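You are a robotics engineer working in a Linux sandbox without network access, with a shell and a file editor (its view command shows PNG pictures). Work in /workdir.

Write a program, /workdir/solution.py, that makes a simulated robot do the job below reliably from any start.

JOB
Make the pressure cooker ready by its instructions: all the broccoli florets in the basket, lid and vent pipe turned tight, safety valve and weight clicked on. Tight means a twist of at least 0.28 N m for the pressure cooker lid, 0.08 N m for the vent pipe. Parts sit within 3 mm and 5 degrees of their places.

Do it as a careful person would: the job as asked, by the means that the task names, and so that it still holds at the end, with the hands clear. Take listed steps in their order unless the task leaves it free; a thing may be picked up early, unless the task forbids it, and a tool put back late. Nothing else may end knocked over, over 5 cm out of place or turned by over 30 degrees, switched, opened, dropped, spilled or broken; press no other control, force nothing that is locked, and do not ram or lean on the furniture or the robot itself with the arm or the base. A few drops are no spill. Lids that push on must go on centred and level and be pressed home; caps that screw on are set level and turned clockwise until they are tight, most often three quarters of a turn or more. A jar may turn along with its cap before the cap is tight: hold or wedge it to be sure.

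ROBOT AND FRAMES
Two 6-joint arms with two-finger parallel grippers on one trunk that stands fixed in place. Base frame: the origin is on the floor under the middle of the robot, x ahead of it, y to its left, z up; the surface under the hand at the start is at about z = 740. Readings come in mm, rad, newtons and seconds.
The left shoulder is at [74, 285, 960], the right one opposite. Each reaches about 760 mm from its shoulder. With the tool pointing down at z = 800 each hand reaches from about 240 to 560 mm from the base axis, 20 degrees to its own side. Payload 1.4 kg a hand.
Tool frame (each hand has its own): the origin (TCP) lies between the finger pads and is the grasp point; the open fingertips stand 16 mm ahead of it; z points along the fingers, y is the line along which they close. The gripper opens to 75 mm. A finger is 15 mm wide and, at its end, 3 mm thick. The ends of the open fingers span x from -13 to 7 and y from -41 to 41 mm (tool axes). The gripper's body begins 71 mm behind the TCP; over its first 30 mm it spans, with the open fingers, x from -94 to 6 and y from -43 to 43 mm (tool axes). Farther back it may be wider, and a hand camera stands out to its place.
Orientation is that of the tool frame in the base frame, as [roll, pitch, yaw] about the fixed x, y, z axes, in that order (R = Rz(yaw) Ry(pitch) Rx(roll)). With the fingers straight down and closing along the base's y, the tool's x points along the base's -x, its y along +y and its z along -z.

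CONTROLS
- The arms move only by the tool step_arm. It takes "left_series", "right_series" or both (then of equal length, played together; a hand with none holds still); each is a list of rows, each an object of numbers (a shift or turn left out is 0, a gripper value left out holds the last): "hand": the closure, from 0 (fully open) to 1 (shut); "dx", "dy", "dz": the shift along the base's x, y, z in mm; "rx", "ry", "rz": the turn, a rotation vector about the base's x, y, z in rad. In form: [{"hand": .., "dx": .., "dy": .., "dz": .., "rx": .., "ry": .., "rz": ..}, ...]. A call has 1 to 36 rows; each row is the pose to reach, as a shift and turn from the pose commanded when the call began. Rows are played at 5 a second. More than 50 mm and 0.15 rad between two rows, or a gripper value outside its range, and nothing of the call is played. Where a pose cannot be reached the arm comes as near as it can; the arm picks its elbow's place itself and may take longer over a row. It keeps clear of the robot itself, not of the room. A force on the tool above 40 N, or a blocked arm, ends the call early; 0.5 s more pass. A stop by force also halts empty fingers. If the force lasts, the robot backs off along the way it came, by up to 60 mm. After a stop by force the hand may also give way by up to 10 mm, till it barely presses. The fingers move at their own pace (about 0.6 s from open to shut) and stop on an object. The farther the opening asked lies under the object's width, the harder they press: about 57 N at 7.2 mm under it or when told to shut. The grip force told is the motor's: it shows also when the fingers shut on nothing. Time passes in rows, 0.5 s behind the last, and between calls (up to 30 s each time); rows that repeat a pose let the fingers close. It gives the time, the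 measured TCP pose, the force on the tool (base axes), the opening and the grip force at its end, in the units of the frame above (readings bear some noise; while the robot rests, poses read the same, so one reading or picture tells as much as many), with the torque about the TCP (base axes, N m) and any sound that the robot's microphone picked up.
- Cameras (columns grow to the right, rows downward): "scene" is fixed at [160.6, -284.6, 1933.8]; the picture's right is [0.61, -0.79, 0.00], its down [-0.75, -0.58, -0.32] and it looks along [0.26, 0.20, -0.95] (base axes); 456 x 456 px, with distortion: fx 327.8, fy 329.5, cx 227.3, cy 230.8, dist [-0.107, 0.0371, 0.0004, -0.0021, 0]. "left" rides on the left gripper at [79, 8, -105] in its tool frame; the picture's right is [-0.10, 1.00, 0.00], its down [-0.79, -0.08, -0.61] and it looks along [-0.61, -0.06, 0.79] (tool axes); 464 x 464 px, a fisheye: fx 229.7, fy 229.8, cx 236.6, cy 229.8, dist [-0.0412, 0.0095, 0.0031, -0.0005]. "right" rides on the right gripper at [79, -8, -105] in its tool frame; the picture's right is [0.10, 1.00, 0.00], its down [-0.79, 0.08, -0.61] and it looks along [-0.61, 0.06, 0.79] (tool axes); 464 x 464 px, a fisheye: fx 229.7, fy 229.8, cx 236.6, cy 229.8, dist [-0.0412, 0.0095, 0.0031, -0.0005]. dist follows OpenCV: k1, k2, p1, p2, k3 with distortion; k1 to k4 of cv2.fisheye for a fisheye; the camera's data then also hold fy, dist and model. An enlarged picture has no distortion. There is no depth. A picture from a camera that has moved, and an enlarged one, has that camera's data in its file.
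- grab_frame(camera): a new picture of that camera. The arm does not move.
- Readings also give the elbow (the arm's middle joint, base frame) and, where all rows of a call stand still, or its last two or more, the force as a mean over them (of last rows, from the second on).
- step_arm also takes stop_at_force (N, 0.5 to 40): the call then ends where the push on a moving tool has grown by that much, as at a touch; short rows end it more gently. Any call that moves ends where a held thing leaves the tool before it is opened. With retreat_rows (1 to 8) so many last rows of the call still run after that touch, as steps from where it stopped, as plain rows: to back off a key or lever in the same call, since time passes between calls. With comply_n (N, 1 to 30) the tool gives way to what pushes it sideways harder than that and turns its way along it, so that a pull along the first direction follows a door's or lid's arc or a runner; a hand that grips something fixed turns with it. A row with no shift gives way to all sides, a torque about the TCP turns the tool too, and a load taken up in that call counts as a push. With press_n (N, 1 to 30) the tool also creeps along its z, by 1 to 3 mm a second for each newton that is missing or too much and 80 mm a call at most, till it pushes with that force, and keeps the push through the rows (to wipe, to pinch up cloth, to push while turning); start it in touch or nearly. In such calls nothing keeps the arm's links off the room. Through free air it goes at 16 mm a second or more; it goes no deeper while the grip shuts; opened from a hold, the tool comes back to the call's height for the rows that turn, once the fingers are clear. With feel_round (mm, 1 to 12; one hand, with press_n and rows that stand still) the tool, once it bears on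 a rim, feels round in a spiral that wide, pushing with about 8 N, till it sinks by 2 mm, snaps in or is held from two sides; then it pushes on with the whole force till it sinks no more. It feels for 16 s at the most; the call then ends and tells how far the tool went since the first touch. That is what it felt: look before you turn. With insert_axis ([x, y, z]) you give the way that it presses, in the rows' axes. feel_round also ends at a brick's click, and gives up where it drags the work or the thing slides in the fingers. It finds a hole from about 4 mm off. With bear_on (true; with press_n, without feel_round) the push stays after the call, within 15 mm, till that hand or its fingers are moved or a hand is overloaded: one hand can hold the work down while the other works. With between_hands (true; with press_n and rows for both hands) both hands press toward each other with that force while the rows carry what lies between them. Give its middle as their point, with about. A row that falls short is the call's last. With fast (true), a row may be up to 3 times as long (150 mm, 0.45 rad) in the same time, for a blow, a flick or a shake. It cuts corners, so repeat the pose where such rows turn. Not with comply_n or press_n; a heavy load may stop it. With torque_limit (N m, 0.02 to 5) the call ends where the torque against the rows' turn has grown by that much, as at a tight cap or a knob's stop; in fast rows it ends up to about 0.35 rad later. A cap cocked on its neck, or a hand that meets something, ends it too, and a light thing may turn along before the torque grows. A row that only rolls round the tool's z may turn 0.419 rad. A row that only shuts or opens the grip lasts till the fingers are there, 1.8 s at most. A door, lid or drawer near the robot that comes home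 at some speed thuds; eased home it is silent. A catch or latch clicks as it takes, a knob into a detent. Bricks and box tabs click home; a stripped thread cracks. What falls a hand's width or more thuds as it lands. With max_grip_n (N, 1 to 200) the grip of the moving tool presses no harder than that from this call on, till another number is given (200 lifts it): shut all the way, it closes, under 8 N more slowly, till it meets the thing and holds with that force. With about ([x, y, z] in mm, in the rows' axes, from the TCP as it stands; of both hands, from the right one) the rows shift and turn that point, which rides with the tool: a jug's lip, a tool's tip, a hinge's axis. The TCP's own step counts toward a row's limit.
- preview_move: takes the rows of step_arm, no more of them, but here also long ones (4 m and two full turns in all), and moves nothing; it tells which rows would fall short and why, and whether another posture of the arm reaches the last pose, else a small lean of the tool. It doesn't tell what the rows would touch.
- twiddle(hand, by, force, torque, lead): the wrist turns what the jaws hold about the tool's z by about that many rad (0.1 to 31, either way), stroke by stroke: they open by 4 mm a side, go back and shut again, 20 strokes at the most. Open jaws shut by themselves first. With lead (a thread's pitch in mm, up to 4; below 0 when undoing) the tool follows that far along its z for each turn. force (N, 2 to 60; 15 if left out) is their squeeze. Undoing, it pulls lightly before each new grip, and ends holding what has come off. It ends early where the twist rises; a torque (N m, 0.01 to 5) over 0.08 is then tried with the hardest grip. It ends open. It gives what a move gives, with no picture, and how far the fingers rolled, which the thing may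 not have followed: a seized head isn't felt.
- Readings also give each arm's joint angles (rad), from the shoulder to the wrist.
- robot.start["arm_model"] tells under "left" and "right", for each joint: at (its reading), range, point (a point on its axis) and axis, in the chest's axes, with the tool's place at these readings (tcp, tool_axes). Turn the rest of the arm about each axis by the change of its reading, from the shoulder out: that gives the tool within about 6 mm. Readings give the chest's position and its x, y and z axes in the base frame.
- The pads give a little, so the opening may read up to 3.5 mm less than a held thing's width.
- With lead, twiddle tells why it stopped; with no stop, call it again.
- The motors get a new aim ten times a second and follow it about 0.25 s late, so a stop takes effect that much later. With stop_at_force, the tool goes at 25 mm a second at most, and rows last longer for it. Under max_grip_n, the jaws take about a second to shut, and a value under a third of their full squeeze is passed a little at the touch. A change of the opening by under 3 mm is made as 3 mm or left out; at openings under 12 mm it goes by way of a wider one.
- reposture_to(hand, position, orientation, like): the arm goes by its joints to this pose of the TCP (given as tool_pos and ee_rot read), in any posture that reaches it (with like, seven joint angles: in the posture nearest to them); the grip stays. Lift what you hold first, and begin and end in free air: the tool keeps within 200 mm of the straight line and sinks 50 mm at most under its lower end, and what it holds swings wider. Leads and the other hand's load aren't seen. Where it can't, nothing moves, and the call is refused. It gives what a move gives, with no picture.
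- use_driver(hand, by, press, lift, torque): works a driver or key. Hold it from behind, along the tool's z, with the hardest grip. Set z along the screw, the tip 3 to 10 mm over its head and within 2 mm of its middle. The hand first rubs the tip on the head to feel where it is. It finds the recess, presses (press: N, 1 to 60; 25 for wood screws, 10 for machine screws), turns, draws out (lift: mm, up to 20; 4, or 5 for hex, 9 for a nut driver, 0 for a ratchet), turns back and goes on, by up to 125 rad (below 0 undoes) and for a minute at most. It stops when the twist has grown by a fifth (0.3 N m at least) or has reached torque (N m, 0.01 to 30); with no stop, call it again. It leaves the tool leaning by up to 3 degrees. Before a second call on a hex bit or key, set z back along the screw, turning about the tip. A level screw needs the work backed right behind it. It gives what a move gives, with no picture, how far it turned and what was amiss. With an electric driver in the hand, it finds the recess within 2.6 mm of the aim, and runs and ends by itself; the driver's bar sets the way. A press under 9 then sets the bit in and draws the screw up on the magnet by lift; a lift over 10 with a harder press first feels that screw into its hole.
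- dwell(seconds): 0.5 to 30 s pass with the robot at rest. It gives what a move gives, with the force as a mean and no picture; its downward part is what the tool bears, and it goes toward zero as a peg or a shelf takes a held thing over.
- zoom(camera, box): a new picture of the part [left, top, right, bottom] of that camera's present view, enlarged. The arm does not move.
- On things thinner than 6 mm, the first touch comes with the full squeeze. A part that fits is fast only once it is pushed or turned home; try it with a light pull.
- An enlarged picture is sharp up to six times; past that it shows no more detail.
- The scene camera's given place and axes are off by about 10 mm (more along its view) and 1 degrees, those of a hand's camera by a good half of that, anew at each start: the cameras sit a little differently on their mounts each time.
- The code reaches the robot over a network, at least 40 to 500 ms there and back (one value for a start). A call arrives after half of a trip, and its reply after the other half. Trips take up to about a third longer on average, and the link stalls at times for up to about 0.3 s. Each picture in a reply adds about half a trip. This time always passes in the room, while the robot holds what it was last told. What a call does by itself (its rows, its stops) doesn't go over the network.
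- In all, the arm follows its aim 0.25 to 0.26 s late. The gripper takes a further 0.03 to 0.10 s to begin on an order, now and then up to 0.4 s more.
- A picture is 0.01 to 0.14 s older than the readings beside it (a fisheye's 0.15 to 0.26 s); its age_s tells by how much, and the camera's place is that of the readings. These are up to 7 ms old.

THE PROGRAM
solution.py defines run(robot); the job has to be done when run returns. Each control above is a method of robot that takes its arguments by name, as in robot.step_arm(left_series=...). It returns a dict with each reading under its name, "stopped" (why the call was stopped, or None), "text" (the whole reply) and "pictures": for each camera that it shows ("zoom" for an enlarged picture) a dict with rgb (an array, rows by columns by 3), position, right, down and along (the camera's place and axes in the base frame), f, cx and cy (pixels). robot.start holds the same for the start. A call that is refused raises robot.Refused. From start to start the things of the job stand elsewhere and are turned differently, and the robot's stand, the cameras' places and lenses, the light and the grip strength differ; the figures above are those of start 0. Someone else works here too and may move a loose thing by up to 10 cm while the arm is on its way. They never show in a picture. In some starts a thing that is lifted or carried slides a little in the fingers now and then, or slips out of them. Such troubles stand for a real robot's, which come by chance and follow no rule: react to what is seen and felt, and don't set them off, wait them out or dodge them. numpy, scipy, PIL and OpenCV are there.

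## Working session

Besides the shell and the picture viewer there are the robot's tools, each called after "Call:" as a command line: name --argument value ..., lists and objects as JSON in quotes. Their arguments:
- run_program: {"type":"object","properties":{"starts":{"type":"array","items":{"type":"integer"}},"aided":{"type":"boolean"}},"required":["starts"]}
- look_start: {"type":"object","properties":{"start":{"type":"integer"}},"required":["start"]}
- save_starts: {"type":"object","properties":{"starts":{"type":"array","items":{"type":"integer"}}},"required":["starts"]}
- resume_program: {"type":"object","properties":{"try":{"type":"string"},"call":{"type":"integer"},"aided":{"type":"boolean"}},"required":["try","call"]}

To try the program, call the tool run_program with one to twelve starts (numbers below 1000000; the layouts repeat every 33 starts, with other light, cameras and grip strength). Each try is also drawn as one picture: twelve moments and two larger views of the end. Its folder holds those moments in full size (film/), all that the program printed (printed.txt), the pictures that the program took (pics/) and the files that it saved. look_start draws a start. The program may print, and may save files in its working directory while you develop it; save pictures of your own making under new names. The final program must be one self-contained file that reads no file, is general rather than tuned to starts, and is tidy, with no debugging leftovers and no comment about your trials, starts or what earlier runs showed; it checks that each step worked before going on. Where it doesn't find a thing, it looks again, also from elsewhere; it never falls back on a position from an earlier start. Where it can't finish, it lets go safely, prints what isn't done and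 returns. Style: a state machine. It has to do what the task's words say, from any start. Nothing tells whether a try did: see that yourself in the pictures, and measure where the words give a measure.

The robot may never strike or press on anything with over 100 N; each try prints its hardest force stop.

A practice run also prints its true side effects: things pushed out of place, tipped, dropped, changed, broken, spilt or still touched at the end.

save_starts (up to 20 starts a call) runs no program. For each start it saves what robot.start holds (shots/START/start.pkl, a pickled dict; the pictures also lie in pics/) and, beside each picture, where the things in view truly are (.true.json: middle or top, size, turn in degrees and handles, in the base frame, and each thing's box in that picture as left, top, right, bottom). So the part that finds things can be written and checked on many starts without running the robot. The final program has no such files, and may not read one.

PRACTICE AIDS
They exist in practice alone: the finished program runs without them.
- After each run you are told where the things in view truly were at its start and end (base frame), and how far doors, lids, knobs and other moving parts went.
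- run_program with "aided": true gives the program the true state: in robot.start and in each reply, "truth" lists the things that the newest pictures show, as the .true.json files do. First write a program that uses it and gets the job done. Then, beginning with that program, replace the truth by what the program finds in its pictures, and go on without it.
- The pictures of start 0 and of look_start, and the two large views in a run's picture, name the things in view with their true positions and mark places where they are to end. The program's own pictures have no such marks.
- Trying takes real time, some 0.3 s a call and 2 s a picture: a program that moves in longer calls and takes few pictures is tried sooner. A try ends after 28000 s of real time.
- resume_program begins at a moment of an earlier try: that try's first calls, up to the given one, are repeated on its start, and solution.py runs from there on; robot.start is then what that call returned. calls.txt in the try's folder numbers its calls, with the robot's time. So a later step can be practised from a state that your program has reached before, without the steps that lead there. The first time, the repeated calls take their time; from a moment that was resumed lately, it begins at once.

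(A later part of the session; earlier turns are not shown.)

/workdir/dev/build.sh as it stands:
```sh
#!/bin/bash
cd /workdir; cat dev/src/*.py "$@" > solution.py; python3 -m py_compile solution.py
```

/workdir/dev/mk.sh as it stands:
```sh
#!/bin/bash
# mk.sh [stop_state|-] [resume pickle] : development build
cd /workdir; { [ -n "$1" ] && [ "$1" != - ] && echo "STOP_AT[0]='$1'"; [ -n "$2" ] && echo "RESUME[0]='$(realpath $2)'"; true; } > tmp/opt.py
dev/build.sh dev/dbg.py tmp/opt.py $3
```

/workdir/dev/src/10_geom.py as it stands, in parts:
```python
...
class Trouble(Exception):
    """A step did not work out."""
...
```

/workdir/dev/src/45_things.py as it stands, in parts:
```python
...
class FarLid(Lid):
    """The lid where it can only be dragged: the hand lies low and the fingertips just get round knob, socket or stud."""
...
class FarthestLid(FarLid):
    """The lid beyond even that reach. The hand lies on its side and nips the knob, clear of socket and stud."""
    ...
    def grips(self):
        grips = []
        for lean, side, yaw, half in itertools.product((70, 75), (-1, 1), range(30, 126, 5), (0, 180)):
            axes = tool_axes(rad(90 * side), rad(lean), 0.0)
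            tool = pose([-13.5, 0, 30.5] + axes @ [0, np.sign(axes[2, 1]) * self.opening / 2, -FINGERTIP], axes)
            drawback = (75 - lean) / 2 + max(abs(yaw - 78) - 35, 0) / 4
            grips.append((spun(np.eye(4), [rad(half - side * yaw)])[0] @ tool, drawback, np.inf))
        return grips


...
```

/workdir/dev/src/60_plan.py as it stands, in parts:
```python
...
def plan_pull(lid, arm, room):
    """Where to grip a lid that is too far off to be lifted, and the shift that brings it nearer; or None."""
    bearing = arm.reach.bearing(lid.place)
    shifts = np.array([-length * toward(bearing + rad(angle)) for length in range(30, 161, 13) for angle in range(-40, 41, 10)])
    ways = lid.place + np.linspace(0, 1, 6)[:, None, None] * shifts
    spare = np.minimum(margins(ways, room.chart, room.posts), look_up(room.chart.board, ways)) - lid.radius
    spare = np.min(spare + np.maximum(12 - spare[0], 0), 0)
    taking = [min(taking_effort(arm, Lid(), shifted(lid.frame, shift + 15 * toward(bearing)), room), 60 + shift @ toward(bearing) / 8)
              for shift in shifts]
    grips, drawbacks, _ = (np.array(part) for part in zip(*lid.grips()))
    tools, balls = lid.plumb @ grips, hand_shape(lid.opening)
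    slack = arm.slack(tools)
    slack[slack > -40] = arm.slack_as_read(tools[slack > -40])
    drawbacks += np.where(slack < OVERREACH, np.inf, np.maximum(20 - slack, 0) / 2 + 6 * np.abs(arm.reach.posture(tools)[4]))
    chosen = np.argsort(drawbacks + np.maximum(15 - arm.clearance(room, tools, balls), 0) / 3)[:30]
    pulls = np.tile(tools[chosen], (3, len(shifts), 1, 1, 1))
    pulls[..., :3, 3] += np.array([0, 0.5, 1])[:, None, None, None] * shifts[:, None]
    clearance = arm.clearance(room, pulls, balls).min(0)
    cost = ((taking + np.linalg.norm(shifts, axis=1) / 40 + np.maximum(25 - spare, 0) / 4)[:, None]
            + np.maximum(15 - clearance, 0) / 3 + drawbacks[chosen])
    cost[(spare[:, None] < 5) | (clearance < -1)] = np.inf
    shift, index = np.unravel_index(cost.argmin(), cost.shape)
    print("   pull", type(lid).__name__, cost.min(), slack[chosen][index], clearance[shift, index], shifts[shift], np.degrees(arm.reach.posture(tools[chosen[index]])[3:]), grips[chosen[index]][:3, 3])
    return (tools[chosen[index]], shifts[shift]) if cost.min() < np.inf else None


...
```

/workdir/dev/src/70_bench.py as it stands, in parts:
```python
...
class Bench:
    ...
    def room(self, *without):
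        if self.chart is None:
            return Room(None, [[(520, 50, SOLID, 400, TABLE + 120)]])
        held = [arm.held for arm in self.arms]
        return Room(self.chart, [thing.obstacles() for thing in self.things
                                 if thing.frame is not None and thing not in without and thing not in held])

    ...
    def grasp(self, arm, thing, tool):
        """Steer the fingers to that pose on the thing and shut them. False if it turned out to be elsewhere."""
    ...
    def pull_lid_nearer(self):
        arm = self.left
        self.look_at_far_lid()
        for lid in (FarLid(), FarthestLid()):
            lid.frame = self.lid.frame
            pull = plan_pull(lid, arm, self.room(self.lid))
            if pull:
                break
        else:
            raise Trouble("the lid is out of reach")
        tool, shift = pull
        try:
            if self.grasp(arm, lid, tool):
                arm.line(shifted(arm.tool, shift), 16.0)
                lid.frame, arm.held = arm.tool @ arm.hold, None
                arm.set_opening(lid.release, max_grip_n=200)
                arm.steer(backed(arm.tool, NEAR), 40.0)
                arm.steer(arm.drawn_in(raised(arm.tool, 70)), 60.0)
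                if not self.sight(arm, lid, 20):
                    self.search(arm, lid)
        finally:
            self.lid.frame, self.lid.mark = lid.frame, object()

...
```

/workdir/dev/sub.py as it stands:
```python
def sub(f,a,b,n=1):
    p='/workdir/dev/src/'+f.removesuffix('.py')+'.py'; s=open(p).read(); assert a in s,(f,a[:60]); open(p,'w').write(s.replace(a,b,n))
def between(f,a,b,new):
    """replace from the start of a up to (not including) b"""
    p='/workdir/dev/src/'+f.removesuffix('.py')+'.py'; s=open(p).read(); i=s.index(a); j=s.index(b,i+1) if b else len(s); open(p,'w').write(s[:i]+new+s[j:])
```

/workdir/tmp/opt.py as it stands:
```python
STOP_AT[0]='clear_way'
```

```bash
cd /workdir && cat dev/src/80_job.py
```

```text
# ---------------------------------------------------------------- the job's states

TRIVET_SEAT, BASKET_SEAT, RING_SEAT, LID_SEAT = 5.0, 30.0, 110.0, 108.0
PIPE_SEAT, VALVE_SEAT, WEIGHT_SEAT = STUD - 9.5 * UP, SOCKET - 7 * UP, STUD + 6 * UP
STEPS = {"put_trivet": "trivet in the pot", "put_basket": "basket on the trivet", "put_florets": "florets in the basket",
         "put_ring": "sealing ring on the pot", "put_lid": "lid on the pot", "tighten_lid": "lid turned tight",
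         "put_pipe": "vent pipe turned tight", "put_valve": "safety valve clicked on", "put_weight": "weight clicked on"}
SECOND_LOOKS = rad([0, 70, 70])
MOST_TROUBLES = 8


class Job(Bench):
    """Each state does a step, checks it and names the state that comes next."""

    def __init__(self, robot):
        super().__init__(robot)
        self.troubles, self.undone = collections.Counter(), list(STEPS)
        self.way, self.pot_placed, self.aboard, self.greens = None, False, {}, np.zeros((0, 2))

    def next_step(self, done=None):
        self.undone = [step for step in self.undone if step != done]
        return self.undone[0] if self.undone else "finish"

    def look_around(self):
        self.survey((0, 8, -8)[sum(self.troubles.values()) % 3])
        return "draw_lid"

    def draw_lid(self):
        """Pull a far lid within reach while the pot is not yet under the arm."""
        arm, lid = self.left, self.lid
        for _ in range(6):
            farther = shifted(lid.frame, 15 * toward(arm.reach.bearing(lid.place)))
            if arm.reach.distance(lid.place) < 640 or taking_effort(arm, lid, farther, self.room(lid)) < np.inf:
                return "clear_way"
            self.pull_lid_nearer()
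        raise Trouble("the lid does not come within reach")

    def loose(self):
        return [thing for thing in self.things[1:] if thing.frame is not None and not self.over_pot(thing)]

    def clear_way(self):
        """Set aside what stands in the pot's way, or could not be taken once the pot is in its place."""
        self.way, in_the_way = plan_way(self.pot, self.left.reach.foot, self.chart, self.loose())
        pot = [[*self.way[-1], SOLID, self.pot.radius + 12, TABLE + self.pot.top]]
        for thing in self.loose():
            room = Room(self.chart, [self.room(thing, self.pot, *self.aboard).posts, pot])
            if thing not in in_the_way and all(taking_effort(arm, thing, thing.frame, room) == np.inf for arm in self.arms):
                in_the_way.append(thing)
        print("   way", self.way[-1], self.left.reach.distance(self.way[-1]), [one.name for one in in_the_way])
        keep_off = np.array([[*point, SOLID, 100, 0] for point in self.way] + [[*self.way[-1], SOLID, 145, 0]])
        for thing in in_the_way:
            self.fetch(thing, keep_off=keep_off)
        return "slide_pot"

    def slide_pot(self):
        """Slide the pot along its way, by its brim or else by the knob of its tight lid."""
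        arm, pot = self.left, self.pot
        handle = self.lid if self.lid in self.aboard else pot
        grips, drawbacks, _ = (np.array(part) for part in zip(*handle.grips()))
        grips = (spun(np.eye(4), ALL_ROUND)[:, None] @ grips).reshape(-1, 4, 4)
        for attempt in range(7):
            self.pot_placed = flat_distance(pot.place, self.way[-1]) < 14 + 4 * attempt
            if self.pot_placed:
                return self.next_step()
            way = self.way[min(np.argmin(np.linalg.norm(self.way - pot.place[:2], axis=1)) + 1, len(self.way) - 1):]
            swing = 0.0 if self.aboard else wrap(2 * (arm.reach.bearing(way[-1]) - heading(pot.frame[:, 0]))) / 2
            frames = np.array([handle.frame] + [
                shifted(turned(handle.frame, turn(share * swing * UP)), [*(point - pot.place[:2]), 0])
                for point, share in zip(way, np.linspace(0, 1, len(way) + 1)[1:])])
            tools = frames[:, None] @ grips
            costs = effort(arm, tools, self.room(pot, *self.aboard), handle.opening)
            costs[0] = effort(arm, tools[0], self.room(pot, handle), handle.opening)
            reached = np.sum(np.cumsum(costs, 0) < np.inf, 0)
            pulling = np.mean(np.sum(unit(np.diff(frames[:, :2, 3], axis=0))[:, None]
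                                     * unit(tools[1:, :, :2, 3] - frames[1:, None, :2, 3]), 2), 0)
            total = (costs[0] + np.mean(np.where(costs < np.inf, costs, 25), 0) + np.tile(drawbacks, len(ALL_ROUND))
                     - 4 * pulling * (handle is pot) + np.where(reached > 1, 0, np.inf))
            best = total.argmin()
            if total[best] == np.inf:
                raise Trouble("the pot is out of reach")
            if self.grasp(arm, handle, tools[0, best]):
                self.drag_pot(frames[:reached[best]] @ inverse(frames[0]) @ arm.tool)
        raise Trouble("the pot does not come to its place")

    def drag_pot(self, tools):
        """Pull the pot along, make up for its lag, ease the strain and see where it has got to."""
        arm, pot = self.left, self.pot
        hold = inverse(arm.tool) @ pot.frame
        arm.follow(list(tools), 60.0)
        lag = (tools[-1] - arm.tool)[:3, 3] * [1, 1, 0]
        for share in (1, -0.7):
            arm.steer(shifted(arm.tool, share * lag), 40.0)
        frame = arm.tool @ hold
        self.let_go(arm, arm.held.release, 60)
        self.move_pot(frame)
        if self.lid in self.aboard:
            self.look_at_lid()
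        else:
            self.move_pot(pot.find_turn([self.look_into_pot(15)], pot.frame))

    def stow(self, thing):
        """Note that a thing rides with the pot from now on."""
        self.aboard[thing] = inverse(self.pot.frame) @ thing.frame

    def move_pot(self, frame):
        self.pot.frame = frame
        for thing, local in self.aboard.items():
            thing.frame = frame @ local

    def over_pot(self, thing):
        """Whether a thing is in or on the pot. What lies on the table may be under its brim."""
        return thing.frame is not None and (flat_distance(thing.place, self.pot.place)
                                            < (self.lid.radius if thing.place[2] > TABLE + 50 else 78))

    def handiest(self, tools, room, opening, turn_by=0.0):
        """Of those poses, one that suits the left arm and is turned by about that angle from its present one."""
        angles = np.array([gap(tool, self.left.tool)[1] for tool in tools])
        return tools[np.argmin(effort(self.left, tools, room, opening) + 3 * np.abs(angles - turn_by))]

    def look_down(self, place, turn_by=0.0):
        """A picture from straight over that place."""
        arm, room = self.left, self.room()
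        tool = self.handiest(spun(pose(place), ALL_ROUND) @ grip([60, 0, 0], 85, 0), room, FULL_OPENING, turn_by)
        self.use(arm)
        arm.travel(arm.drawn_in(tool), room, FULL_OPENING)
        return arm.view()

    def look_into_pot(self, spread=8, turn_by=0.0):
        """A picture from over the pot's middle, with the pot measured in it."""
        for _ in range(3):
            view = self.look_down(self.pot.middle, turn_by)
            frame = self.pot.measure(view, spread)
            if frame is not None:
                self.move_pot(frame)
                return view
            spread = 15
            self.search(self.left, self.pot)
            self.move_pot(self.pot.frame)
        raise Trouble("the pot cannot be made out")

    def find_in_pot(self, thing, height, spread):
        """Measure a round thing that should lie at that height in the pot, if need be from several sides."""
        for turn_by in SECOND_LOOKS:
            view = self.look_into_pot(turn_by=turn_by)
            thing.frame = shifted(thing.frame, (self.pot.place[2] + height - thing.place[2]) * UP)
            frame = thing.measure(view, 15 if turn_by else spread, seated=True)
            if frame is not None:
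                thing.frame = frame
                return inverse(self.pot.frame) @ frame
        thing.frame = None
        raise Trouble("the %s is not in the pot" % thing.name)

    def sight_pot(self):
        """Measure the pot past the thing in the left hand."""
        view = self.left.view()
        self.check_hold(self.left, view)
        frame = self.pot.measure(view.past(self.left.held), 4)
        if frame is None:
            raise Trouble("the pot is not where it was")
        return frame

    def bring_to_pot(self, thing, seats, drop):
        """Set a thing on one of those seats in the pot's frame, letting go that high over it."""
        arm, pot = self.left, self.pot
        self.fetch(thing, pot.frame @ raised(seats, max(drop, 0)))
        seat = raised(inverse(pot.frame) @ self.easiest(arm, pot.frame @ raised(seats, drop)), -drop)
        depth = max(pot.top - seat[2, 3], 10)
        arm.travel(arm.drawn_in(pot.frame @ raised(seat, depth + 14) @ inverse(arm.hold)), self.room())
        for _ in range(3):
            self.move_pot(self.sight_pot())
            goal = pot.frame @ raised(seat, depth + 8)
            miss = flat_distance(apply(inverse(goal), thing.place), (0, 0))
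            arm.settle(goal @ inverse(arm.hold), 40.0)
            if miss < 1.2:
                break
        if depth > 20:
            arm.settle(pot.frame @ raised(seat, depth / 2) @ inverse(arm.hold), 40.0)
        return self.leave_in_pot(thing, pot.frame @ raised(seat, drop) @ inverse(arm.hold))

    def leave_in_pot(self, thing, tool):
        arm = self.left
        arm.line(tool, 25.0, stop_at_force=14)
        if arm.opening < thing.width[0] or gap(arm.tool, tool)[0] > 8:
            raise Trouble("the %s did not get to its seat" % thing.name)
        tool = arm.tool
        self.let_go(arm, thing.release, self.under_brim(tool))
        return tool

    def under_brim(self, tool):
        """How far the tool has to rise to be clear of the pot."""
        return max(self.pot.place[2] + self.pot.top + 35 - tool[2, 3], 30)

    def put_in_pot(self, thing, height, drop, play):
        """Seat a round thing in the pot, and shift it until it is seen to be in the middle, within that play."""
        arm, pot = self.left, self.pot
        tool = None if self.over_pot(thing) else self.bring_to_pot(thing, spun(pose(height * UP), ALL_ROUND), drop)
        for _ in range(5):
            local = self.find_in_pot(thing, height, 15 if tool is None else 5)
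            print("   seated", thing.name, local[:3, 3], np.degrees(tilt_of(local)))
            if norm(local[:2, 3]) < play and tilt_of(local) < rad(3) and abs(local[2, 3] - height) < 6:
                return self.stow(thing)
            if tool is None:
                tools = (thing.stances(raised(thing.frame, max(drop, 0)))[:, None]
                         @ np.array([one for one, _, unfitness in thing.grips() if not unfitness])).reshape(-1, 4, 4)
                tool = tools[effort(arm, tools, self.room(thing), thing.release).argmin()]
            arm.travel(arm.drawn_in(raised(tool, self.under_brim(tool))), self.room(thing), thing.release)
            arm.settle(raised(tool, 1 if drop < 0 else -0.5), 50.0)
            arm.shut(thing.squeeze)
            shift = -pot.frame[:3, :2] @ local[:2, 3]
            arm.held, arm.hold, arm.lifted = thing, inverse(arm.tool) @ thing.frame, False
            tool = shifted(arm.tool, shift)
            arm.steer(raised(arm.tool, 4), 20.0)
            arm.settle(raised(tool, 4), 20.0, 0.4)
            tool = self.leave_in_pot(thing, raised(tool, -1 if drop < 0 else 0.5))
        raise Trouble("the %s does not sit in the middle of the pot" % thing.name)

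    def put_trivet(self):
        self.put_in_pot(self.trivet, TRIVET_SEAT, -1.0, 1.9)
        return self.next_step("put_trivet")

    def put_basket(self):
        self.put_in_pot(self.basket, BASKET_SEAT, -1.0, 1.6)
        return self.next_step("put_basket")

    def greens_in_basket(self):
        """The points of a 2 mm grid in the pot's frame at which the basket shows broccoli."""
        view = self.look_into_pot()
        grid = np.mgrid[-70:71:2, -70:71:2, BASKET_SEAT + 24:BASKET_SEAT + 25].T.reshape(-1, 3)
        grid = grid[np.hypot(grid[:, 0], grid[:, 1]) < 64]
        tint = tints(view.sample(view.sharp, view.project(apply(self.pot.frame, grid)))) - self.left.table_tint
        return grid[Floret.coloured(tint), :2]

    def put_florets(self):
        floret = next((one for one in self.florets if one not in self.aboard), None)
        if floret is None:
            self.put_in_pot(self.basket, BASKET_SEAT, -1.0, 1.9)
            return self.next_step("put_florets")
        if not self.over_pot(floret):
            slots = spun(np.eye(4), rad(np.arange(0, 360, 6))) @ pose([-28, 0, BASKET_SEAT + 3])
            crowding = np.array([np.sum(np.linalg.norm(self.greens - slot[:2, 3], axis=1) < 27) for slot in slots])
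            self.bring_to_pot(floret, slots[crowding < crowding.min() + 10], 23.0)
            floret.frame = raised(floret.frame, -23)
        before, self.greens = self.greens, self.greens_in_basket()
        print("   greens", len(self.greens) * 4)
        if 4 * (len(self.greens) - len(before)) < Floret.area[0]:
            floret.frame, floret.fitted = None, False
            raise Trouble("the floret is not in the basket")
        self.stow(floret)
        return "put_florets"

    def put_ring(self):
        self.put_in_pot(self.ring, RING_SEAT, 2.5, 2.4)
        return self.next_step("put_ring")

    def put_lid(self):
        if not self.over_pot(self.lid):
            self.lower_lid()
        before = self.pot.frame
        self.lid.level = before[2, 3] + LID_SEAT
        self.lid.frame = shifted(self.lid.frame, (self.lid.level - self.lid.place[2]) * UP)
        self.look_at_lid()
        local = inverse(before) @ self.lid.frame
        if norm(local[:2, 3]) < 6 and local[2, 3] < LID_SEAT + 4.5 and tilt_of(local) < rad(2.5):
            return self.next_step("put_lid")
        self.move_pot(before)
        self.fetch(self.lid, keep_off=self.pot.obstacles())
        self.undone.insert(0, "put_ring")
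        raise Trouble("the lid lay askew")

    def lower_lid(self):
        arm, pot, lid = self.left, self.pot, self.lid
        seats = spun(pose(LID_SEAT * UP), ALL_ROUND)
        self.fetch(lid, pot.frame @ seats)
        seat = inverse(pot.frame) @ self.easiest(arm, pot.frame @ seats)
        tool = pot.frame @ raised(seat, 35) @ inverse(arm.hold)
        aside = np.array([shifted(tool, side * tool[:3, 1]) for side in (-120, 120)])
        arm.travel(aside[np.argmin(effort(arm, aside, self.room(), lid.release))], self.room())
        frame = self.sight_pot()
        print("   pot past lid", frame[:3, 3] - pot.place)
        if flat_distance(frame[:3, 3], pot.place) > 4:
            self.move_pot(frame)
        arm.travel(pot.frame @ raised(seat, 30) @ inverse(arm.hold), self.room())
        self.check_hold(arm)
        arm.settle(pot.frame @ raised(seat, 16) @ inverse(arm.hold), 30.0, 0.6)
        arm.line(pot.frame @ raised(seat, -2) @ inverse(arm.hold), 12.0, stop_at_force=14)
        height = apply(inverse(pot.frame), (arm.tool @ arm.hold)[:3, 3])[2]
        print("   lid down at", height, arm.force, arm.stopped)
        if arm.opening < lid.width[0] or height > LID_SEAT + 4.5:
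            raise Trouble("the lid does not go down over the rim")
        self.let_go(arm, lid.release)

    def look_at_lid(self):
        """Measure the lid on the pot from above."""
        lid, pot = self.lid, self.pot
        for _ in range(3):
            view = self.look_down(lid.middle + 20 * UP)
            frame = lid.measure(view, 12)
            if frame is not None:
                frame = lid.find_turn([view], frame)
                swing = heading(frame[:, 0]) - heading((pot.frame @ self.aboard[lid])[:, 0]) if lid in self.aboard else 0.0
                self.move_pot(shifted(turned(pot.frame, turn(swing * UP)), (frame[:3, 3] - pot.place) * [1, 1, 0]))
                lid.frame = frame
                print("   lid", lid.place - self.pot.place, np.degrees(tilt_of(lid.frame)), np.degrees(heading(lid.frame[:, 0])))
                return
            self.search(self.left, lid)
        raise Trouble("the lid cannot be made out")

    def wound_back(self, thing, opening):
        """The upright grip on a thing that leaves the wrist most room to turn it clockwise, and that room."""
        arm = self.left
        tools = spun(levelled(thing.frame), rad(np.arange(0, 360, 5))) @ thing.grip(0)
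        free = effort(arm, tools, self.room(thing), opening) < np.inf
        room = np.array([np.argmin(np.r_[np.roll(free, -index - 1)[::-1], False]) for index in range(len(free))])
        if room.max() < 6:
            raise Trouble("there is no room to turn the " + thing.name)
        return tools[room.argmax()], rad(5) * (room.max() - 1)

    def tighten(self, thing, torque, press, step, least_turn, most_turn):
        """Turn a thing clockwise, stroke by stroke, until it twice resists with that torque. True if it does.

        Resistance before the least turn counts only once it has been met with three separate grips.
        """
        arm, last, jams = self.left, thing.wound + most_turn, 0
        for _ in range(30):
            tool, room = self.wound_back(thing, thing.opening)
            if not self.grasp(arm, thing, tool):
                raise Trouble("the %s is not where it was" % thing.name)
            frame = thing.frame
            made = arm.twist(thing.place, room - rad(15), step, press_n=press, torque_limit=torque)
            print("   twisted", np.degrees(made), np.degrees(room), np.degrees(thing.wound + made))
            if "torque" in str(arm.stopped):
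                firmer = 1.0 if thing.wound + made > least_turn else 1.3
                made += arm.twist(thing.place, rad(15), rad(1.5), press_n=press, torque_limit=firmer * torque)
                print("   again", np.degrees(made))
            jams = jams + 1 if "torque" in str(arm.stopped) else 0
            self.let_go(arm, thing.release, 30)
            thing.frame, thing.wound = spun(frame, [-made])[0], thing.wound + made
            if jams >= (1 if thing.wound > least_turn else 3):
                return True
            if thing.wound > last:
                break
        return False

    def tighten_lid(self):
        if not any(self.tighten(self.lid, torque, 28, rad(4), rad(70), rad(240)) for torque in (0.45, 0.36)):
            raise Trouble("the lid does not get tight")
        self.look_at_lid()
        self.stow(self.lid)
        return self.next_step("tighten_lid")

    def sight_lid(self, *covers):
        frame = self.lid.measure(self.left.view().past(*covers), 8)
        if frame is None:
            raise Trouble("the lid is not where it was")
        self.lid.frame = frame

    def line_up(self, thing, mark, edges, mouth):
        """Hold a fitting over the mouth of its seat, by pictures that show both it and a mark on the lid.

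        Mark and mouth are frames on the lid. Gives the fitting's frame at the mouth.
        """
        arm, lid = self.left, self.lid
        height = 1.6 * (thing.radius + 4)
        arm.travel(lid.frame @ raised(mouth, height) @ inverse(arm.hold), self.room())
        thing.frame = arm.tool @ arm.hold
        self.sight_lid(thing)
        for attempt in range(6):
            view = arm.close_view(apply(lid.frame @ mouth, 0.8 * height * UP), 22 + thing.radius)
            self.check_hold(arm, view)
            found = fit(view.past(thing), edges, lid.frame @ mark, leeway(2.5, 0.4, 0.004, 0.15), 3)
            if found.score > 0.27 and found.seen > 0.3:
                swing = heading(apply(inverse(lid.frame), found.place)) - heading(mark[:3, 3])
                lid.frame = spun(lid.frame, [swing])[0]
                lid.frame = shifted(lid.frame, found.place - (lid.frame @ mark)[:3, 3])
            miss = inverse(lid.frame @ mouth) @ thing.frame
            print("   miss", miss[:3, 3], np.degrees(miss[:2, 2]), round(found.score, 2))
            if norm(miss[:2, 3]) < 0.7 + 0.15 * attempt and tilt_of(miss) < rad(1.5):
                break
            arm.steer(lid.frame @ raised(mouth, height) @ inverse(arm.hold), 20.0)
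        return lid.frame @ mouth

    def put_on_lid(self, thing, mark, edges, mouth):
        """Fetch a fitting and slide it onto its seat, of which the mouth is a point on the lid."""
        arm, lid, depth = self.left, self.lid, thing.depth
        mouths = spun(pose(mouth), ALL_ROUND)
        self.fetch(thing, lid.frame @ raised(mouths, -depth))
        clicks = arm.clicks
        mouth = raised(inverse(lid.frame) @ self.easiest(arm, lid.frame @ raised(mouths, -depth)), depth)
        for attempt in range(4):
            goal = self.line_up(thing, mark, edges, mouth)
            arm.settle(raised(goal, 3) @ inverse(arm.hold), 20.0, 0.6, 2)
            arm.lower(raised(goal, -depth) @ inverse(arm.hold))
            if attempt > 1:
                arm.play([arm.tool] * 3, press_n=8, feel_round=3)
            thing.frame = arm.tool @ arm.hold
            self.sight_lid(thing)
            self.check_hold(arm)
            local = apply(inverse(lid.frame @ mouth), thing.place)
            say(arm, "on lid %s" % local)
            if local[2] < -thing.least_depth and norm(local[:2]) < 3:
                thing.clicked = arm.clicks > clicks
                return self.let_go(arm, thing.release, 30)
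            arm.line(raised(arm.tool, 15), 20.0)
        raise Trouble("the %s does not go onto its seat" % thing.name)

    def sits_on_lid(self, thing, seat, above):
        """Whether a look from close by shows the fitting upright on that point of the lid, or up to so much above."""
        arm, lid = self.left, self.lid
        self.aboard.pop(thing, None)
        if not self.over_pot(thing):
            return False
        axes = levelled(thing.frame)[:3, :3]
        for turn_by in SECOND_LOOKS:
            thing.frame = pose(apply(lid.frame, seat), axes)
            tool = self.handiest(spun(thing.frame, ALL_ROUND) @ thing.grip(0), self.room(thing), thing.opening, turn_by)
            arm.travel(raised(tool, 36), self.room(), thing.opening)
            self.sight_lid()
            thing.frame = pose(apply(lid.frame, seat + above / 2 * UP), axes)
            view = arm.close_view(thing.middle, 30)
            found = max((fit(view, thing.seated_edges or thing.edges, frame, leeway(1.5, 1 + above / 2, 0.02, 0.2), 4, thing.pivot)
                         for frame in spun(thing.frame, thing.twists)), key=lambda one: one.score)
            local = apply(inverse(lid.frame), found.place) - seat
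            print("   sits", thing.name, local, np.degrees(tilt_of(found.frame)), round(found.score, 2))
            if found.score > thing.least_score and norm(local[:2]) < 3 and -3.5 < local[2] < above + 2.5:
                thing.frame, thing.level, thing.fitted = found.frame, apply(lid.frame, seat)[2] + above / 2, True
                self.stow(thing)
                return True
        if not thing.clicked and thing.wound < np.pi:
            thing.frame, thing.fitted = None, False
        return False

    def mount(self, thing, seat, above, mark, edges, mouth):
        """See to it that a fitting stands on its seat, or up to so much above it."""
        if not self.sits_on_lid(thing, seat, above) and not thing.clicked and thing.wound < np.pi:
            thing.wound = 0.0
            self.put_on_lid(thing, mark, edges, mouth)
            if not self.sits_on_lid(thing, seat, above):
                raise Trouble("the %s does not stand on its seat" % thing.name)

    def put_pipe(self):
        self.mount(self.pipe, PIPE_SEAT, 5, pose(STUD), stud_edges, STUD)
        if not self.tighten(self.pipe, 0.12, 5, rad(8), rad(950), rad(2000)):
            raise Trouble("the vent pipe does not get tight")
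        self.look_at_lid()
        if not self.sits_on_lid(self.pipe, PIPE_SEAT, 0):
            raise Trouble("the vent pipe is not screwed down")
        return self.next_step("put_pipe")

    def click_on(self, thing, seat):
        """Press a fitting home with the shut fingertips, and listen for its click."""
        arm = self.left
        tools = spun(levelled(thing.frame), ALL_ROUND) @ grip([1, 0, thing.top], FINGERTIP, 0)
        tool, clicks = self.handiest(tools, self.room(thing), 0.0), arm.clicks
        arm.travel(raised(tool, 14), self.room(), 0.0)
        arm.settle(raised(tool, 4), 20.0, 0.7)
        arm.line(tool, 10.0)
        for force in (20, 30, 30):
            arm.play([arm.tool] * 12, press_n=force)
            say(arm, "pressed")
            thing.clicked |= arm.clicks > clicks
            if thing.clicked:
                break
        arm.line(raised(tool, 15), 20.0)
        if not self.sits_on_lid(thing, seat, 0) or not thing.clicked:
            raise Trouble("the %s has not clicked on" % thing.name)

    def put_valve(self):
        self.mount(self.valve, VALVE_SEAT, 3, pose(SOCKET), socket_edges, SOCKET)
        self.click_on(self.valve, VALVE_SEAT)
        return self.next_step("put_valve")

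    def put_weight(self):
        pipe = pose(PIPE_SEAT, levelled(inverse(self.lid.frame) @ self.pipe.frame)[:3, :3])
        self.mount(self.weight, WEIGHT_SEAT, 4, pipe, pipe_edges, PIPE_SEAT + self.pipe.top * UP)
        self.click_on(self.weight, WEIGHT_SEAT)
        return self.next_step("put_weight")

    def recover(self):
        """Free the hands, see where the pot is now, and take up the work again."""
        for arm in self.arms:
            self.free_hand(arm)
        if self.chart is None:
            return "look_around"
        if "put_lid" not in self.undone:
            self.look_at_lid()
        elif not self.over_pot(self.lid):
            if not self.pot_placed:
                return "clear_way" if self.way is not None or self.troubles["put_trivet"] > 3 else "draw_lid"
            self.look_into_pot()
            if "put_ring" in self.undone and flat_distance(self.pot.place, self.way[-1]) > 25:
                return "clear_way"
        crowded = (self.wanted in self.loose() and self.wanted.small and self.wanted.fitted
                   and flat_distance(self.wanted.place, self.pot.place) < CROWDED)
        return "clear_way" if crowded else self.next_step()

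    def finish(self):
        """Bring the hands clear and tell how far the job has got."""
        for arm in self.arms:
            with contextlib.suppress(Trouble):
                self.free_hand(arm)
            with contextlib.suppress(Trouble):
                self.park(arm)
        print("Not done: " + ", ".join(STEPS[step] for step in self.undone) if self.undone else "Done.")
        return None


def carry_out(job, state):
    while state is not None:
        try:
            state = getattr(job, state)()
        except Trouble as trouble:
            print("Trouble: %s." % trouble)
            job.troubles[job.next_step()] += 1
            state = "recover" if job.troubles[job.next_step()] < MOST_TROUBLES else "finish"


def run(robot):
    carry_out(Job(robot), "look_around")
```

Call:
run_program --starts '[11]' --aided true

```text
start 11: the program ran to its end; ended at 179 s after 83 calls; force stops 0; side effects: none; picture: runs/032_start11/film.png
truly, at the start (base frame, mm): pressure cooker pot middle [620.0, 60.0, 797.0], turned -90.0 degrees; steamer trivet middle [554.0, 275.0, 752.0], turned -93.0 degrees; steamer basket middle [474.0, -146.0, 777.0], turned -90.0 degrees; broccoli floret middle [430.0, 135.0, 768.0], turned -90.0 degrees; broccoli floret middle [430.0, 60.0, 769.0], turned -90.0 degrees; broccoli floret middle [430.0, -15.0, 768.0], turned -90.0 degrees; sealing ring middle [653.0, -333.0, 759.0], turned -84.0 degrees; pressure cooker lid middle [790.0, 476.0, 769.0], turned 52.0 degrees; safety valve middle [513.0, 461.0, 750.0], turned 28.0 degrees; vent pipe middle [445.0, -260.0, 748.0], turned 116.0 degrees; pressure weight middle [456.0, -341.0, 756.0], turned -167.0 degrees; valve holder middle [460.0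, 410.0, 744.0], turned -90.0 degrees
truly, at the end (base frame, mm): pressure cooker pot middle [620.0, 60.0, 797.0], turned -90.0 degrees; steamer trivet middle [554.0, 275.0, 752.0], turned -93.0 degrees; steamer basket middle [474.0, -146.0, 777.0], turned -90.0 degrees; broccoli floret middle [430.0, 135.0, 768.0], turned -90.0 degrees; broccoli floret middle [430.0, 60.0, 769.0], turned -90.0 degrees; broccoli floret middle [430.0, -15.0, 768.0], turned -90.0 degrees; sealing ring middle [653.0, -333.0, 759.0], turned -84.0 degrees; pressure cooker lid middle [671.0, 443.0, 769.0], turned 56.0 degrees; vent pipe middle [445.0, -260.0, 748.0], turned 116.0 degrees; pressure weight middle [456.0, -341.0, 756.0], turned -167.0 degrees; valve holder middle [460.0, 410.0, 744.0], turned -90.0 degrees
```

```bash
cd /workdir && cat runs/032_start11/debug.txt | grep -v '^   #' | head -40; cat runs/032_start11/printed.txt | head; cat dev/dbg.py
```

```text
== look_around call 0 cpu 0
== draw_lid call 32 cpu 13
   far lid [803.8 471.1 737.6] 49.000055105780255
   pull FarLid 36.516204686211644 -6.515623653885314 1.6345991966621796 [-111.4  -47.2   -0. ] [57.  -1.5 -1. ] [-61.4   7.5  40.6]
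   far lid [803.8 471.3 737.2] 48.99198469233532
   pull FarLid 36.69213808986977 -6.590908223394308 1.202033207376303 [-111.4  -47.2   -0. ] [57.  -1.6 -1. ] [-61.4   7.5  40.6]
   far lid [804.5 472.7 738. ] 48.96127161872041
   pull FarLid inf -105.48545073481341 33.01822671908076 [-26.7  13.6  -0. ] [42.  30.2 29.2] [-4.6 -0.  53.9]
   pull FarthestLid 14.977434303627671 10.496129758944903 14.998076928567457 [-101.4  -66.    -0. ] [75.   3.2 90.9] [-21.   12.1  52. ]
   shut 23.2 force 54.5 moved [ 0.5 -0.1 -2.2] F [-4.7 -2.   3.9]
   !! stopped left stopped in row 4 (left hand): the held thing left the tool; the commanded pose is now the measured one
   far lid [744.6 441.  737.6] 52.60612258523844
   pull FarLid 9.142008517011984 19.69584495318702 11.557213988723106 [-56.   -1.6  -0. ] [59.   1.   0.6] [-7.2  6.1 55.7]
   shut 42.8 force 54.7 moved [ 0.   0.8 -0.2] F [-1.4 -0.4 -0.4]
== clear_way call 83 cpu 17


# ---- development only
import io, os, pickle, time
np.set_printoptions(precision=1, suppress=True, linewidth=200)
LOG, TAG, TRUTH, CALLS = [], [''], {}, [0]
VERBOSE = 1
import builtins
_out = open('debug.txt', 'w')
def print(*a):
    builtins.print(*a, file=_out, flush=True)
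    if a and isinstance(a[0], str) and a[0].startswith(('Not done', 'Done', '**', 'Trouble')): builtins.print(*a)
_call, _fit, _view = Arm.call, fit, Arm.view
def _logged_call(self, control, **arguments):
    reply = _call(self, control, **arguments)
    CALLS[0] += 1
    if reply.get('stopped'): print('   !! stopped', self.side, reply['stopped'])
    odd = [l for l in reply.get('text', '').split('\n') if l.strip() and not l.startswith(('stops so far', 'left_', 'right_', 'chest', 't:', 'taken', 'left joints', 'right joints', 'truth', 'stopped in')) and control not in ('zoom', 'grab_frame')]
    if odd: print('   ~~', odd)
    if 'pictures' in reply and len(reply['pictures']):
        p = dict(list(reply['pictures'].values())[0])
        p['rgb'] = cv2.imencode('.png', p['rgb'])[1]
        LOG.append(dict(tag=TAG[0], side=self.side, pic=p, tool=self.reading, mount=self.mount.copy(), errors=self.errors.copy(), opening=self.opening, t=reply.get('t'),
                        q=self.readings.get(self.side + '_joint angles'), truth=reply.get('truth'), fits=[], call=CALLS[0], tint=self.table_tint))
    return reply
Arm.call = _logged_call
def _logged_view(self, box=None):
    view = _view(self, box); view.index = len(LOG) - 1
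    return view
Arm.view = _logged_view
def true_near(view, frame, name):
    ts = [t for t in LOG[view.index]['truth'] or [] if name.replace('_', ' ').split()[-1] == t['name'].split()[-1]]
    return min(ts, key=lambda t: norm(np.array(t['centre']) - frame[:3, 3]), default=None)
def fit(view, model, guess, information, search=0.0, height=0.0):
    f = _fit(view, model, guess, information, search, height)
    if TAG[0] != 'look_around' and hasattr(view, 'index') and view.index < len(LOG):
        rows = model(apply(inverse(f.frame), view.eye)); u = view.project(apply(f.frame, rows[:, :3]))
        name = getattr(model, '__name__', '?').replace('_edges', '')
        LOG[view.index]['fits'].append(dict(name=name, pixels=u[view.shows(u)], score=f.score, frame=f.frame, guess=guess))
        if VERBOSE and (f.score > .45 or len(LOG[view.index]['fits']) < 2):
            t = true_near(view, f.frame, name)
            extra = ''
            if t:
                c = apply(f.frame, [0, 0, t['size'][2] / 2]); extra = 'true %s y%.0f t%.0f err %s' % (t['centre'], t['yaw'], t['tilt'], c - t['centre'])
            print('   #%d %s s%.2f v%.2f at %s tilt %s d %s %s' % (view.index, name, f.score, f.seen, f.place, np.degrees(f.frame[:2, 2]), f.place - guess[:3, 3], extra))
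    return f
def save_log():
    pickle.dump(LOG, open('log.pkl', 'wb'))
class _P(pickle.Pickler):
    def persistent_id(self, o):
        if o is self.robot: return 'robot'
        if isinstance(o, type) and globals().get(o.__name__) is o and o.__module__ == __name__: return o.__name__
class _U(pickle.Unpickler):
    def persistent_load(self, k): return self.robot if k == 'robot' else globals()[k]
def dump(robot, job, state):
    with open('state_%03d_%s.pkl' % (CALLS[0], state), 'wb') as f:
        p = _P(f); p.robot = robot; p.dump((job, state, CALLS[0]))
def resume(robot, path):
    u = _U(open(path, 'rb')); u.robot = robot
    job, state, CALLS[0] = u.load()
    print('   resume gap', gap(job.left.reading, pose(robot.start['left_tool_pos'], job.left.reading[:3, :3]))[0])
    job.left.readings.update({k: v for k, v in robot.start.items() if k.startswith(('left_', 'right_'))})
    state = RESUME[1] or state
    return job, state
def _wrap_state(name):
    method = getattr(Job, name)
    def state(self):
        TAG[0] = name; dump(self.left.robot, self, name)
        print('==', name, 'call', CALLS[0], 'cpu %.0f' % time.process_time())
        if name == STOP_AT[0]: raise SystemExit
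        return method(self)
    setattr(Job, name, state)
STOP_AT = [None]
for _n in [n for n, v in list(vars(Job).items()) if callable(v) and v.__code__.co_argcount == 1 and any(('"%s"' % n) in l for l in open('/workdir/dev/src/80_job.py'))]: _wrap_state(_n)
_plan_move = plan_move
def plan_move(thing, *a, **k):
    m = _plan_move(thing, *a, **k)
    if m is None: print('   plan', thing.name, None); return m
    print('   plan %s: %s cost %.1f lean %.0f roll %.0f spot %s' % (thing.name, m.arm.side, m.cost, np.degrees(np.arccos(-m.tool[2, 2])), np.degrees(m.arm.reach.posture(m.tool)[5]), m.spot and (m.spot[0][:3, 3], 'lying' * int(is_lying(m.spot[0])))))
    return m
_shut = Arm.shut
def _logged_shut(self, squeeze):
    a = self.tool; _shut(self, squeeze)
    print('   shut %.1f force %.1f moved %s F %s' % (self.opening, self.readings[self.side + '_gripper_force'], self.tool[:3, 3] - a[:3, 3], self.force))
Arm.shut = _logged_shut
_run = run
RESUME = [None, None]
def run(robot):
    try:
        if RESUME[0]:
            job, state = resume(robot, RESUME[0])
            if 'carry_out' in globals(): carry_out(job, state)
            else:
                while state != 'stop': state = getattr(job, state)()
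        else: _run(robot)
    except SystemExit: pass
    except Exception:
        import traceback; print(' ', traceback.format_exc()); print('**', traceback.format_exc()[-300:])
    finally: save_log()

_fm = Floret.measure
def _floret_measure(self, view, spread):
    f = _fm(self, view, spread)
    t = f is not None and true_near(view, f, 'floret')
    print('   #%d floret' % view.index, None if f is None else (f[:3, 3], round(np.degrees(heading(f[:, 0])))), t and (t['centre'], t['yaw'] + 90, t['tilt'], apply(inverse(f), t['centre'])))
    if f is not None: LOG[view.index]['fits'].append(dict(name='floret', pixels=view.project(apply(f, [(x, 0, 21) for x in range(-38, 13, 2)] + [(0, y, 21) for y in range(-23, 24, 2)])), score=1, frame=f))
    return f
Floret.measure = _floret_measure


def say(arm,tag):
    print('  ',tag,'z %.1f'%arm.tool[2,3],arm.tool[:2,3],'F',arm.force,'T',np.array(arm.readings[arm.side+'_wrist_torque'])*1000,'roll %.0f'%np.degrees(arm.reach.posture(arm.tool)[5]),'open %.1f'%arm.opening)
def truth(arm,*names):
    arm.view(); print('   truth',[(t['name'].split()[-1],t['centre'],t['yaw'],t['tilt']) for t in LOG[-1]['truth'] or [] if t['name'].split()[-1] in names])
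MOST_TROUBLES = 4
_call2 = Arm.call
def _capped(self, control, **a):
    if CALLS[0] > CAP[0]: print('** call cap'); raise SystemExit
    return _call2(self, control, **a)
CAP = [1000]
Arm.call = _capped
```

View /workdir/runs/032_start11/film.png

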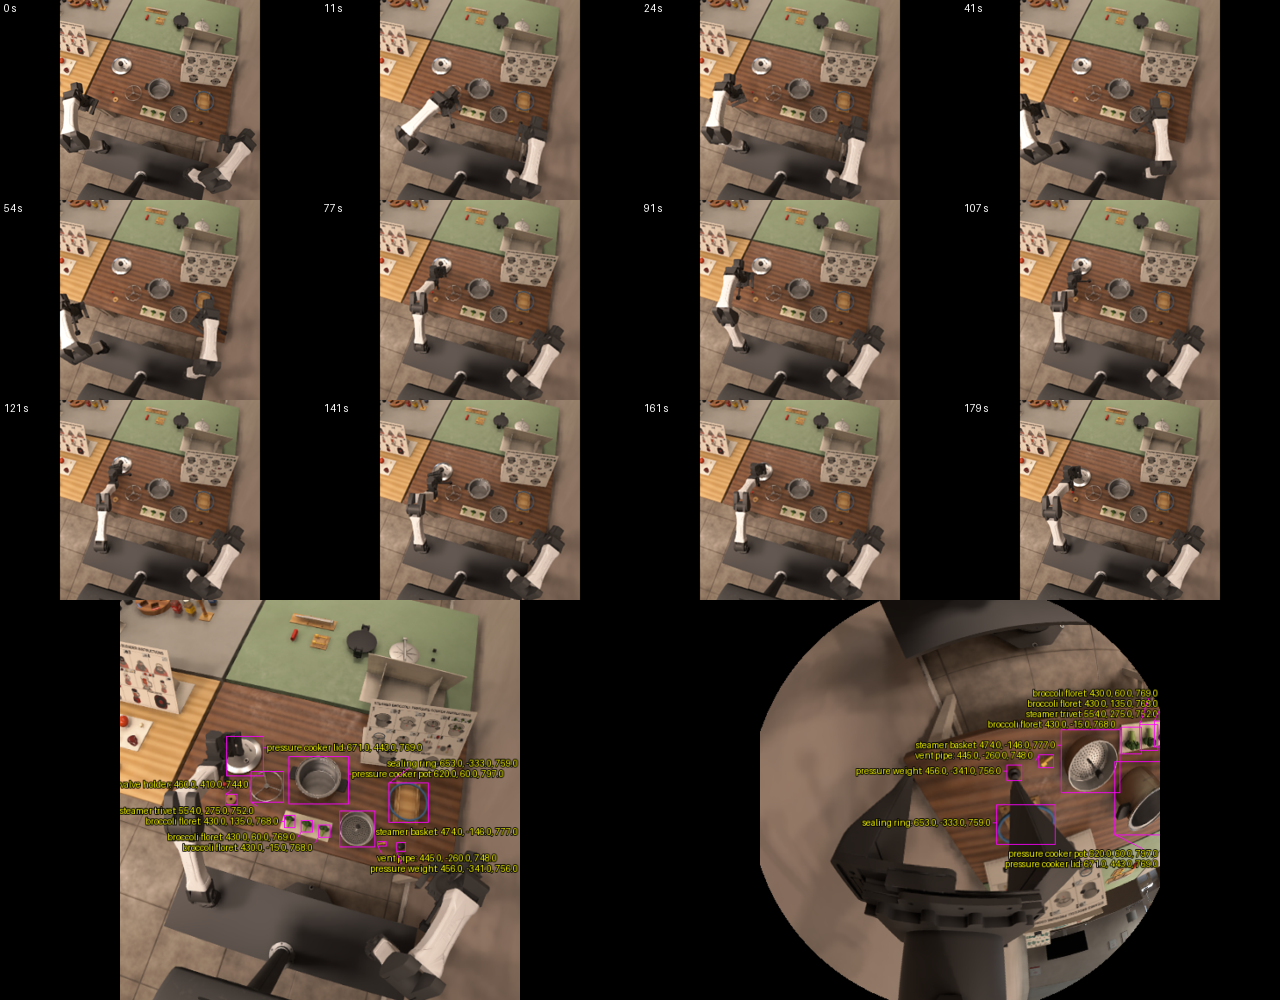

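```bash
cd /workdir && cat > tmp/ed.py <<'EOF'
import sys; sys.path.insert(0,'/workdir/dev')
from sub import *
sub('60_plan','''    """Where to grip a lid that is too far off to be lifted, and the shift that brings it nearer; or None."""''',
'''    """For a lid that is too far off to be lifted: the effort, where to grip it, and the shift that brings it nearer."""''')
sub('60_plan','''    return (tools[chosen[index]], shifts[shift]) if cost.min() < np.inf else None''','''    return cost.min(), tools[chosen[index]], shifts[shift]''')
between('70_bench','''        for lid in (FarLid(), FarthestLid()):''','''        try:
            if self.grasp(arm, lid, tool):''','''        pulls = []
        for lid in (FarLid(), FarthestLid()):
            lid.frame = self.lid.frame
            pulls.append((*plan_pull(lid, arm, self.room(self.lid)), lid))
        cost, tool, shift, lid = min(pulls, key=lambda pull: pull[0])
        if cost == np.inf:
            raise Trouble("the lid is out of reach")
''')
sub('45_things','''drawback = (75 - lean) / 2 + max(abs(yaw - 78) - 35, 0) / 4''','''drawback = 13 + (75 - lean) / 2 + max(abs(yaw - 78) - 35, 0) / 4''')
EOF
python3 tmp/ed.py; cat dev/sub.py; sed -n '/def pull_lid_nearer/,/def fetch/p' dev/src/70_bench.py; dev/mk.sh -
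```

```text
def sub(f,a,b,n=1):
    p='/workdir/dev/src/'+f.removesuffix('.py')+'.py'; s=open(p).read(); assert a in s,(f,a[:60]); open(p,'w').write(s.replace(a,b,n))
def between(f,a,b,new):
    """replace from the start of a up to (not including) b"""
    p='/workdir/dev/src/'+f.removesuffix('.py')+'.py'; s=open(p).read(); i=s.index(a); j=s.index(b,i+1) if b else len(s); open(p,'w').write(s[:i]+new+s[j:])
    def pull_lid_nearer(self):
        arm = self.left
        self.look_at_far_lid()
        pulls = []
        for lid in (FarLid(), FarthestLid()):
            lid.frame = self.lid.frame
            pulls.append((*plan_pull(lid, arm, self.room(self.lid)), lid))
        cost, tool, shift, lid = min(pulls, key=lambda pull: pull[0])
        if cost == np.inf:
            raise Trouble("the lid is out of reach")
        try:
            if self.grasp(arm, lid, tool):
                arm.line(shifted(arm.tool, shift), 16.0)
                lid.frame, arm.held = arm.tool @ arm.hold, None
                arm.set_opening(lid.release, max_grip_n=200)
                arm.steer(backed(arm.tool, NEAR), 40.0)
                arm.steer(arm.drawn_in(raised(arm.tool, 70)), 60.0)
                if not self.sight(arm, lid, 20):
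                    self.search(arm, lid)
        finally:
            self.lid.frame, self.lid.mark = lid.frame, object()

    def fetch(self, thing, goal=None, keep_off=None):
```

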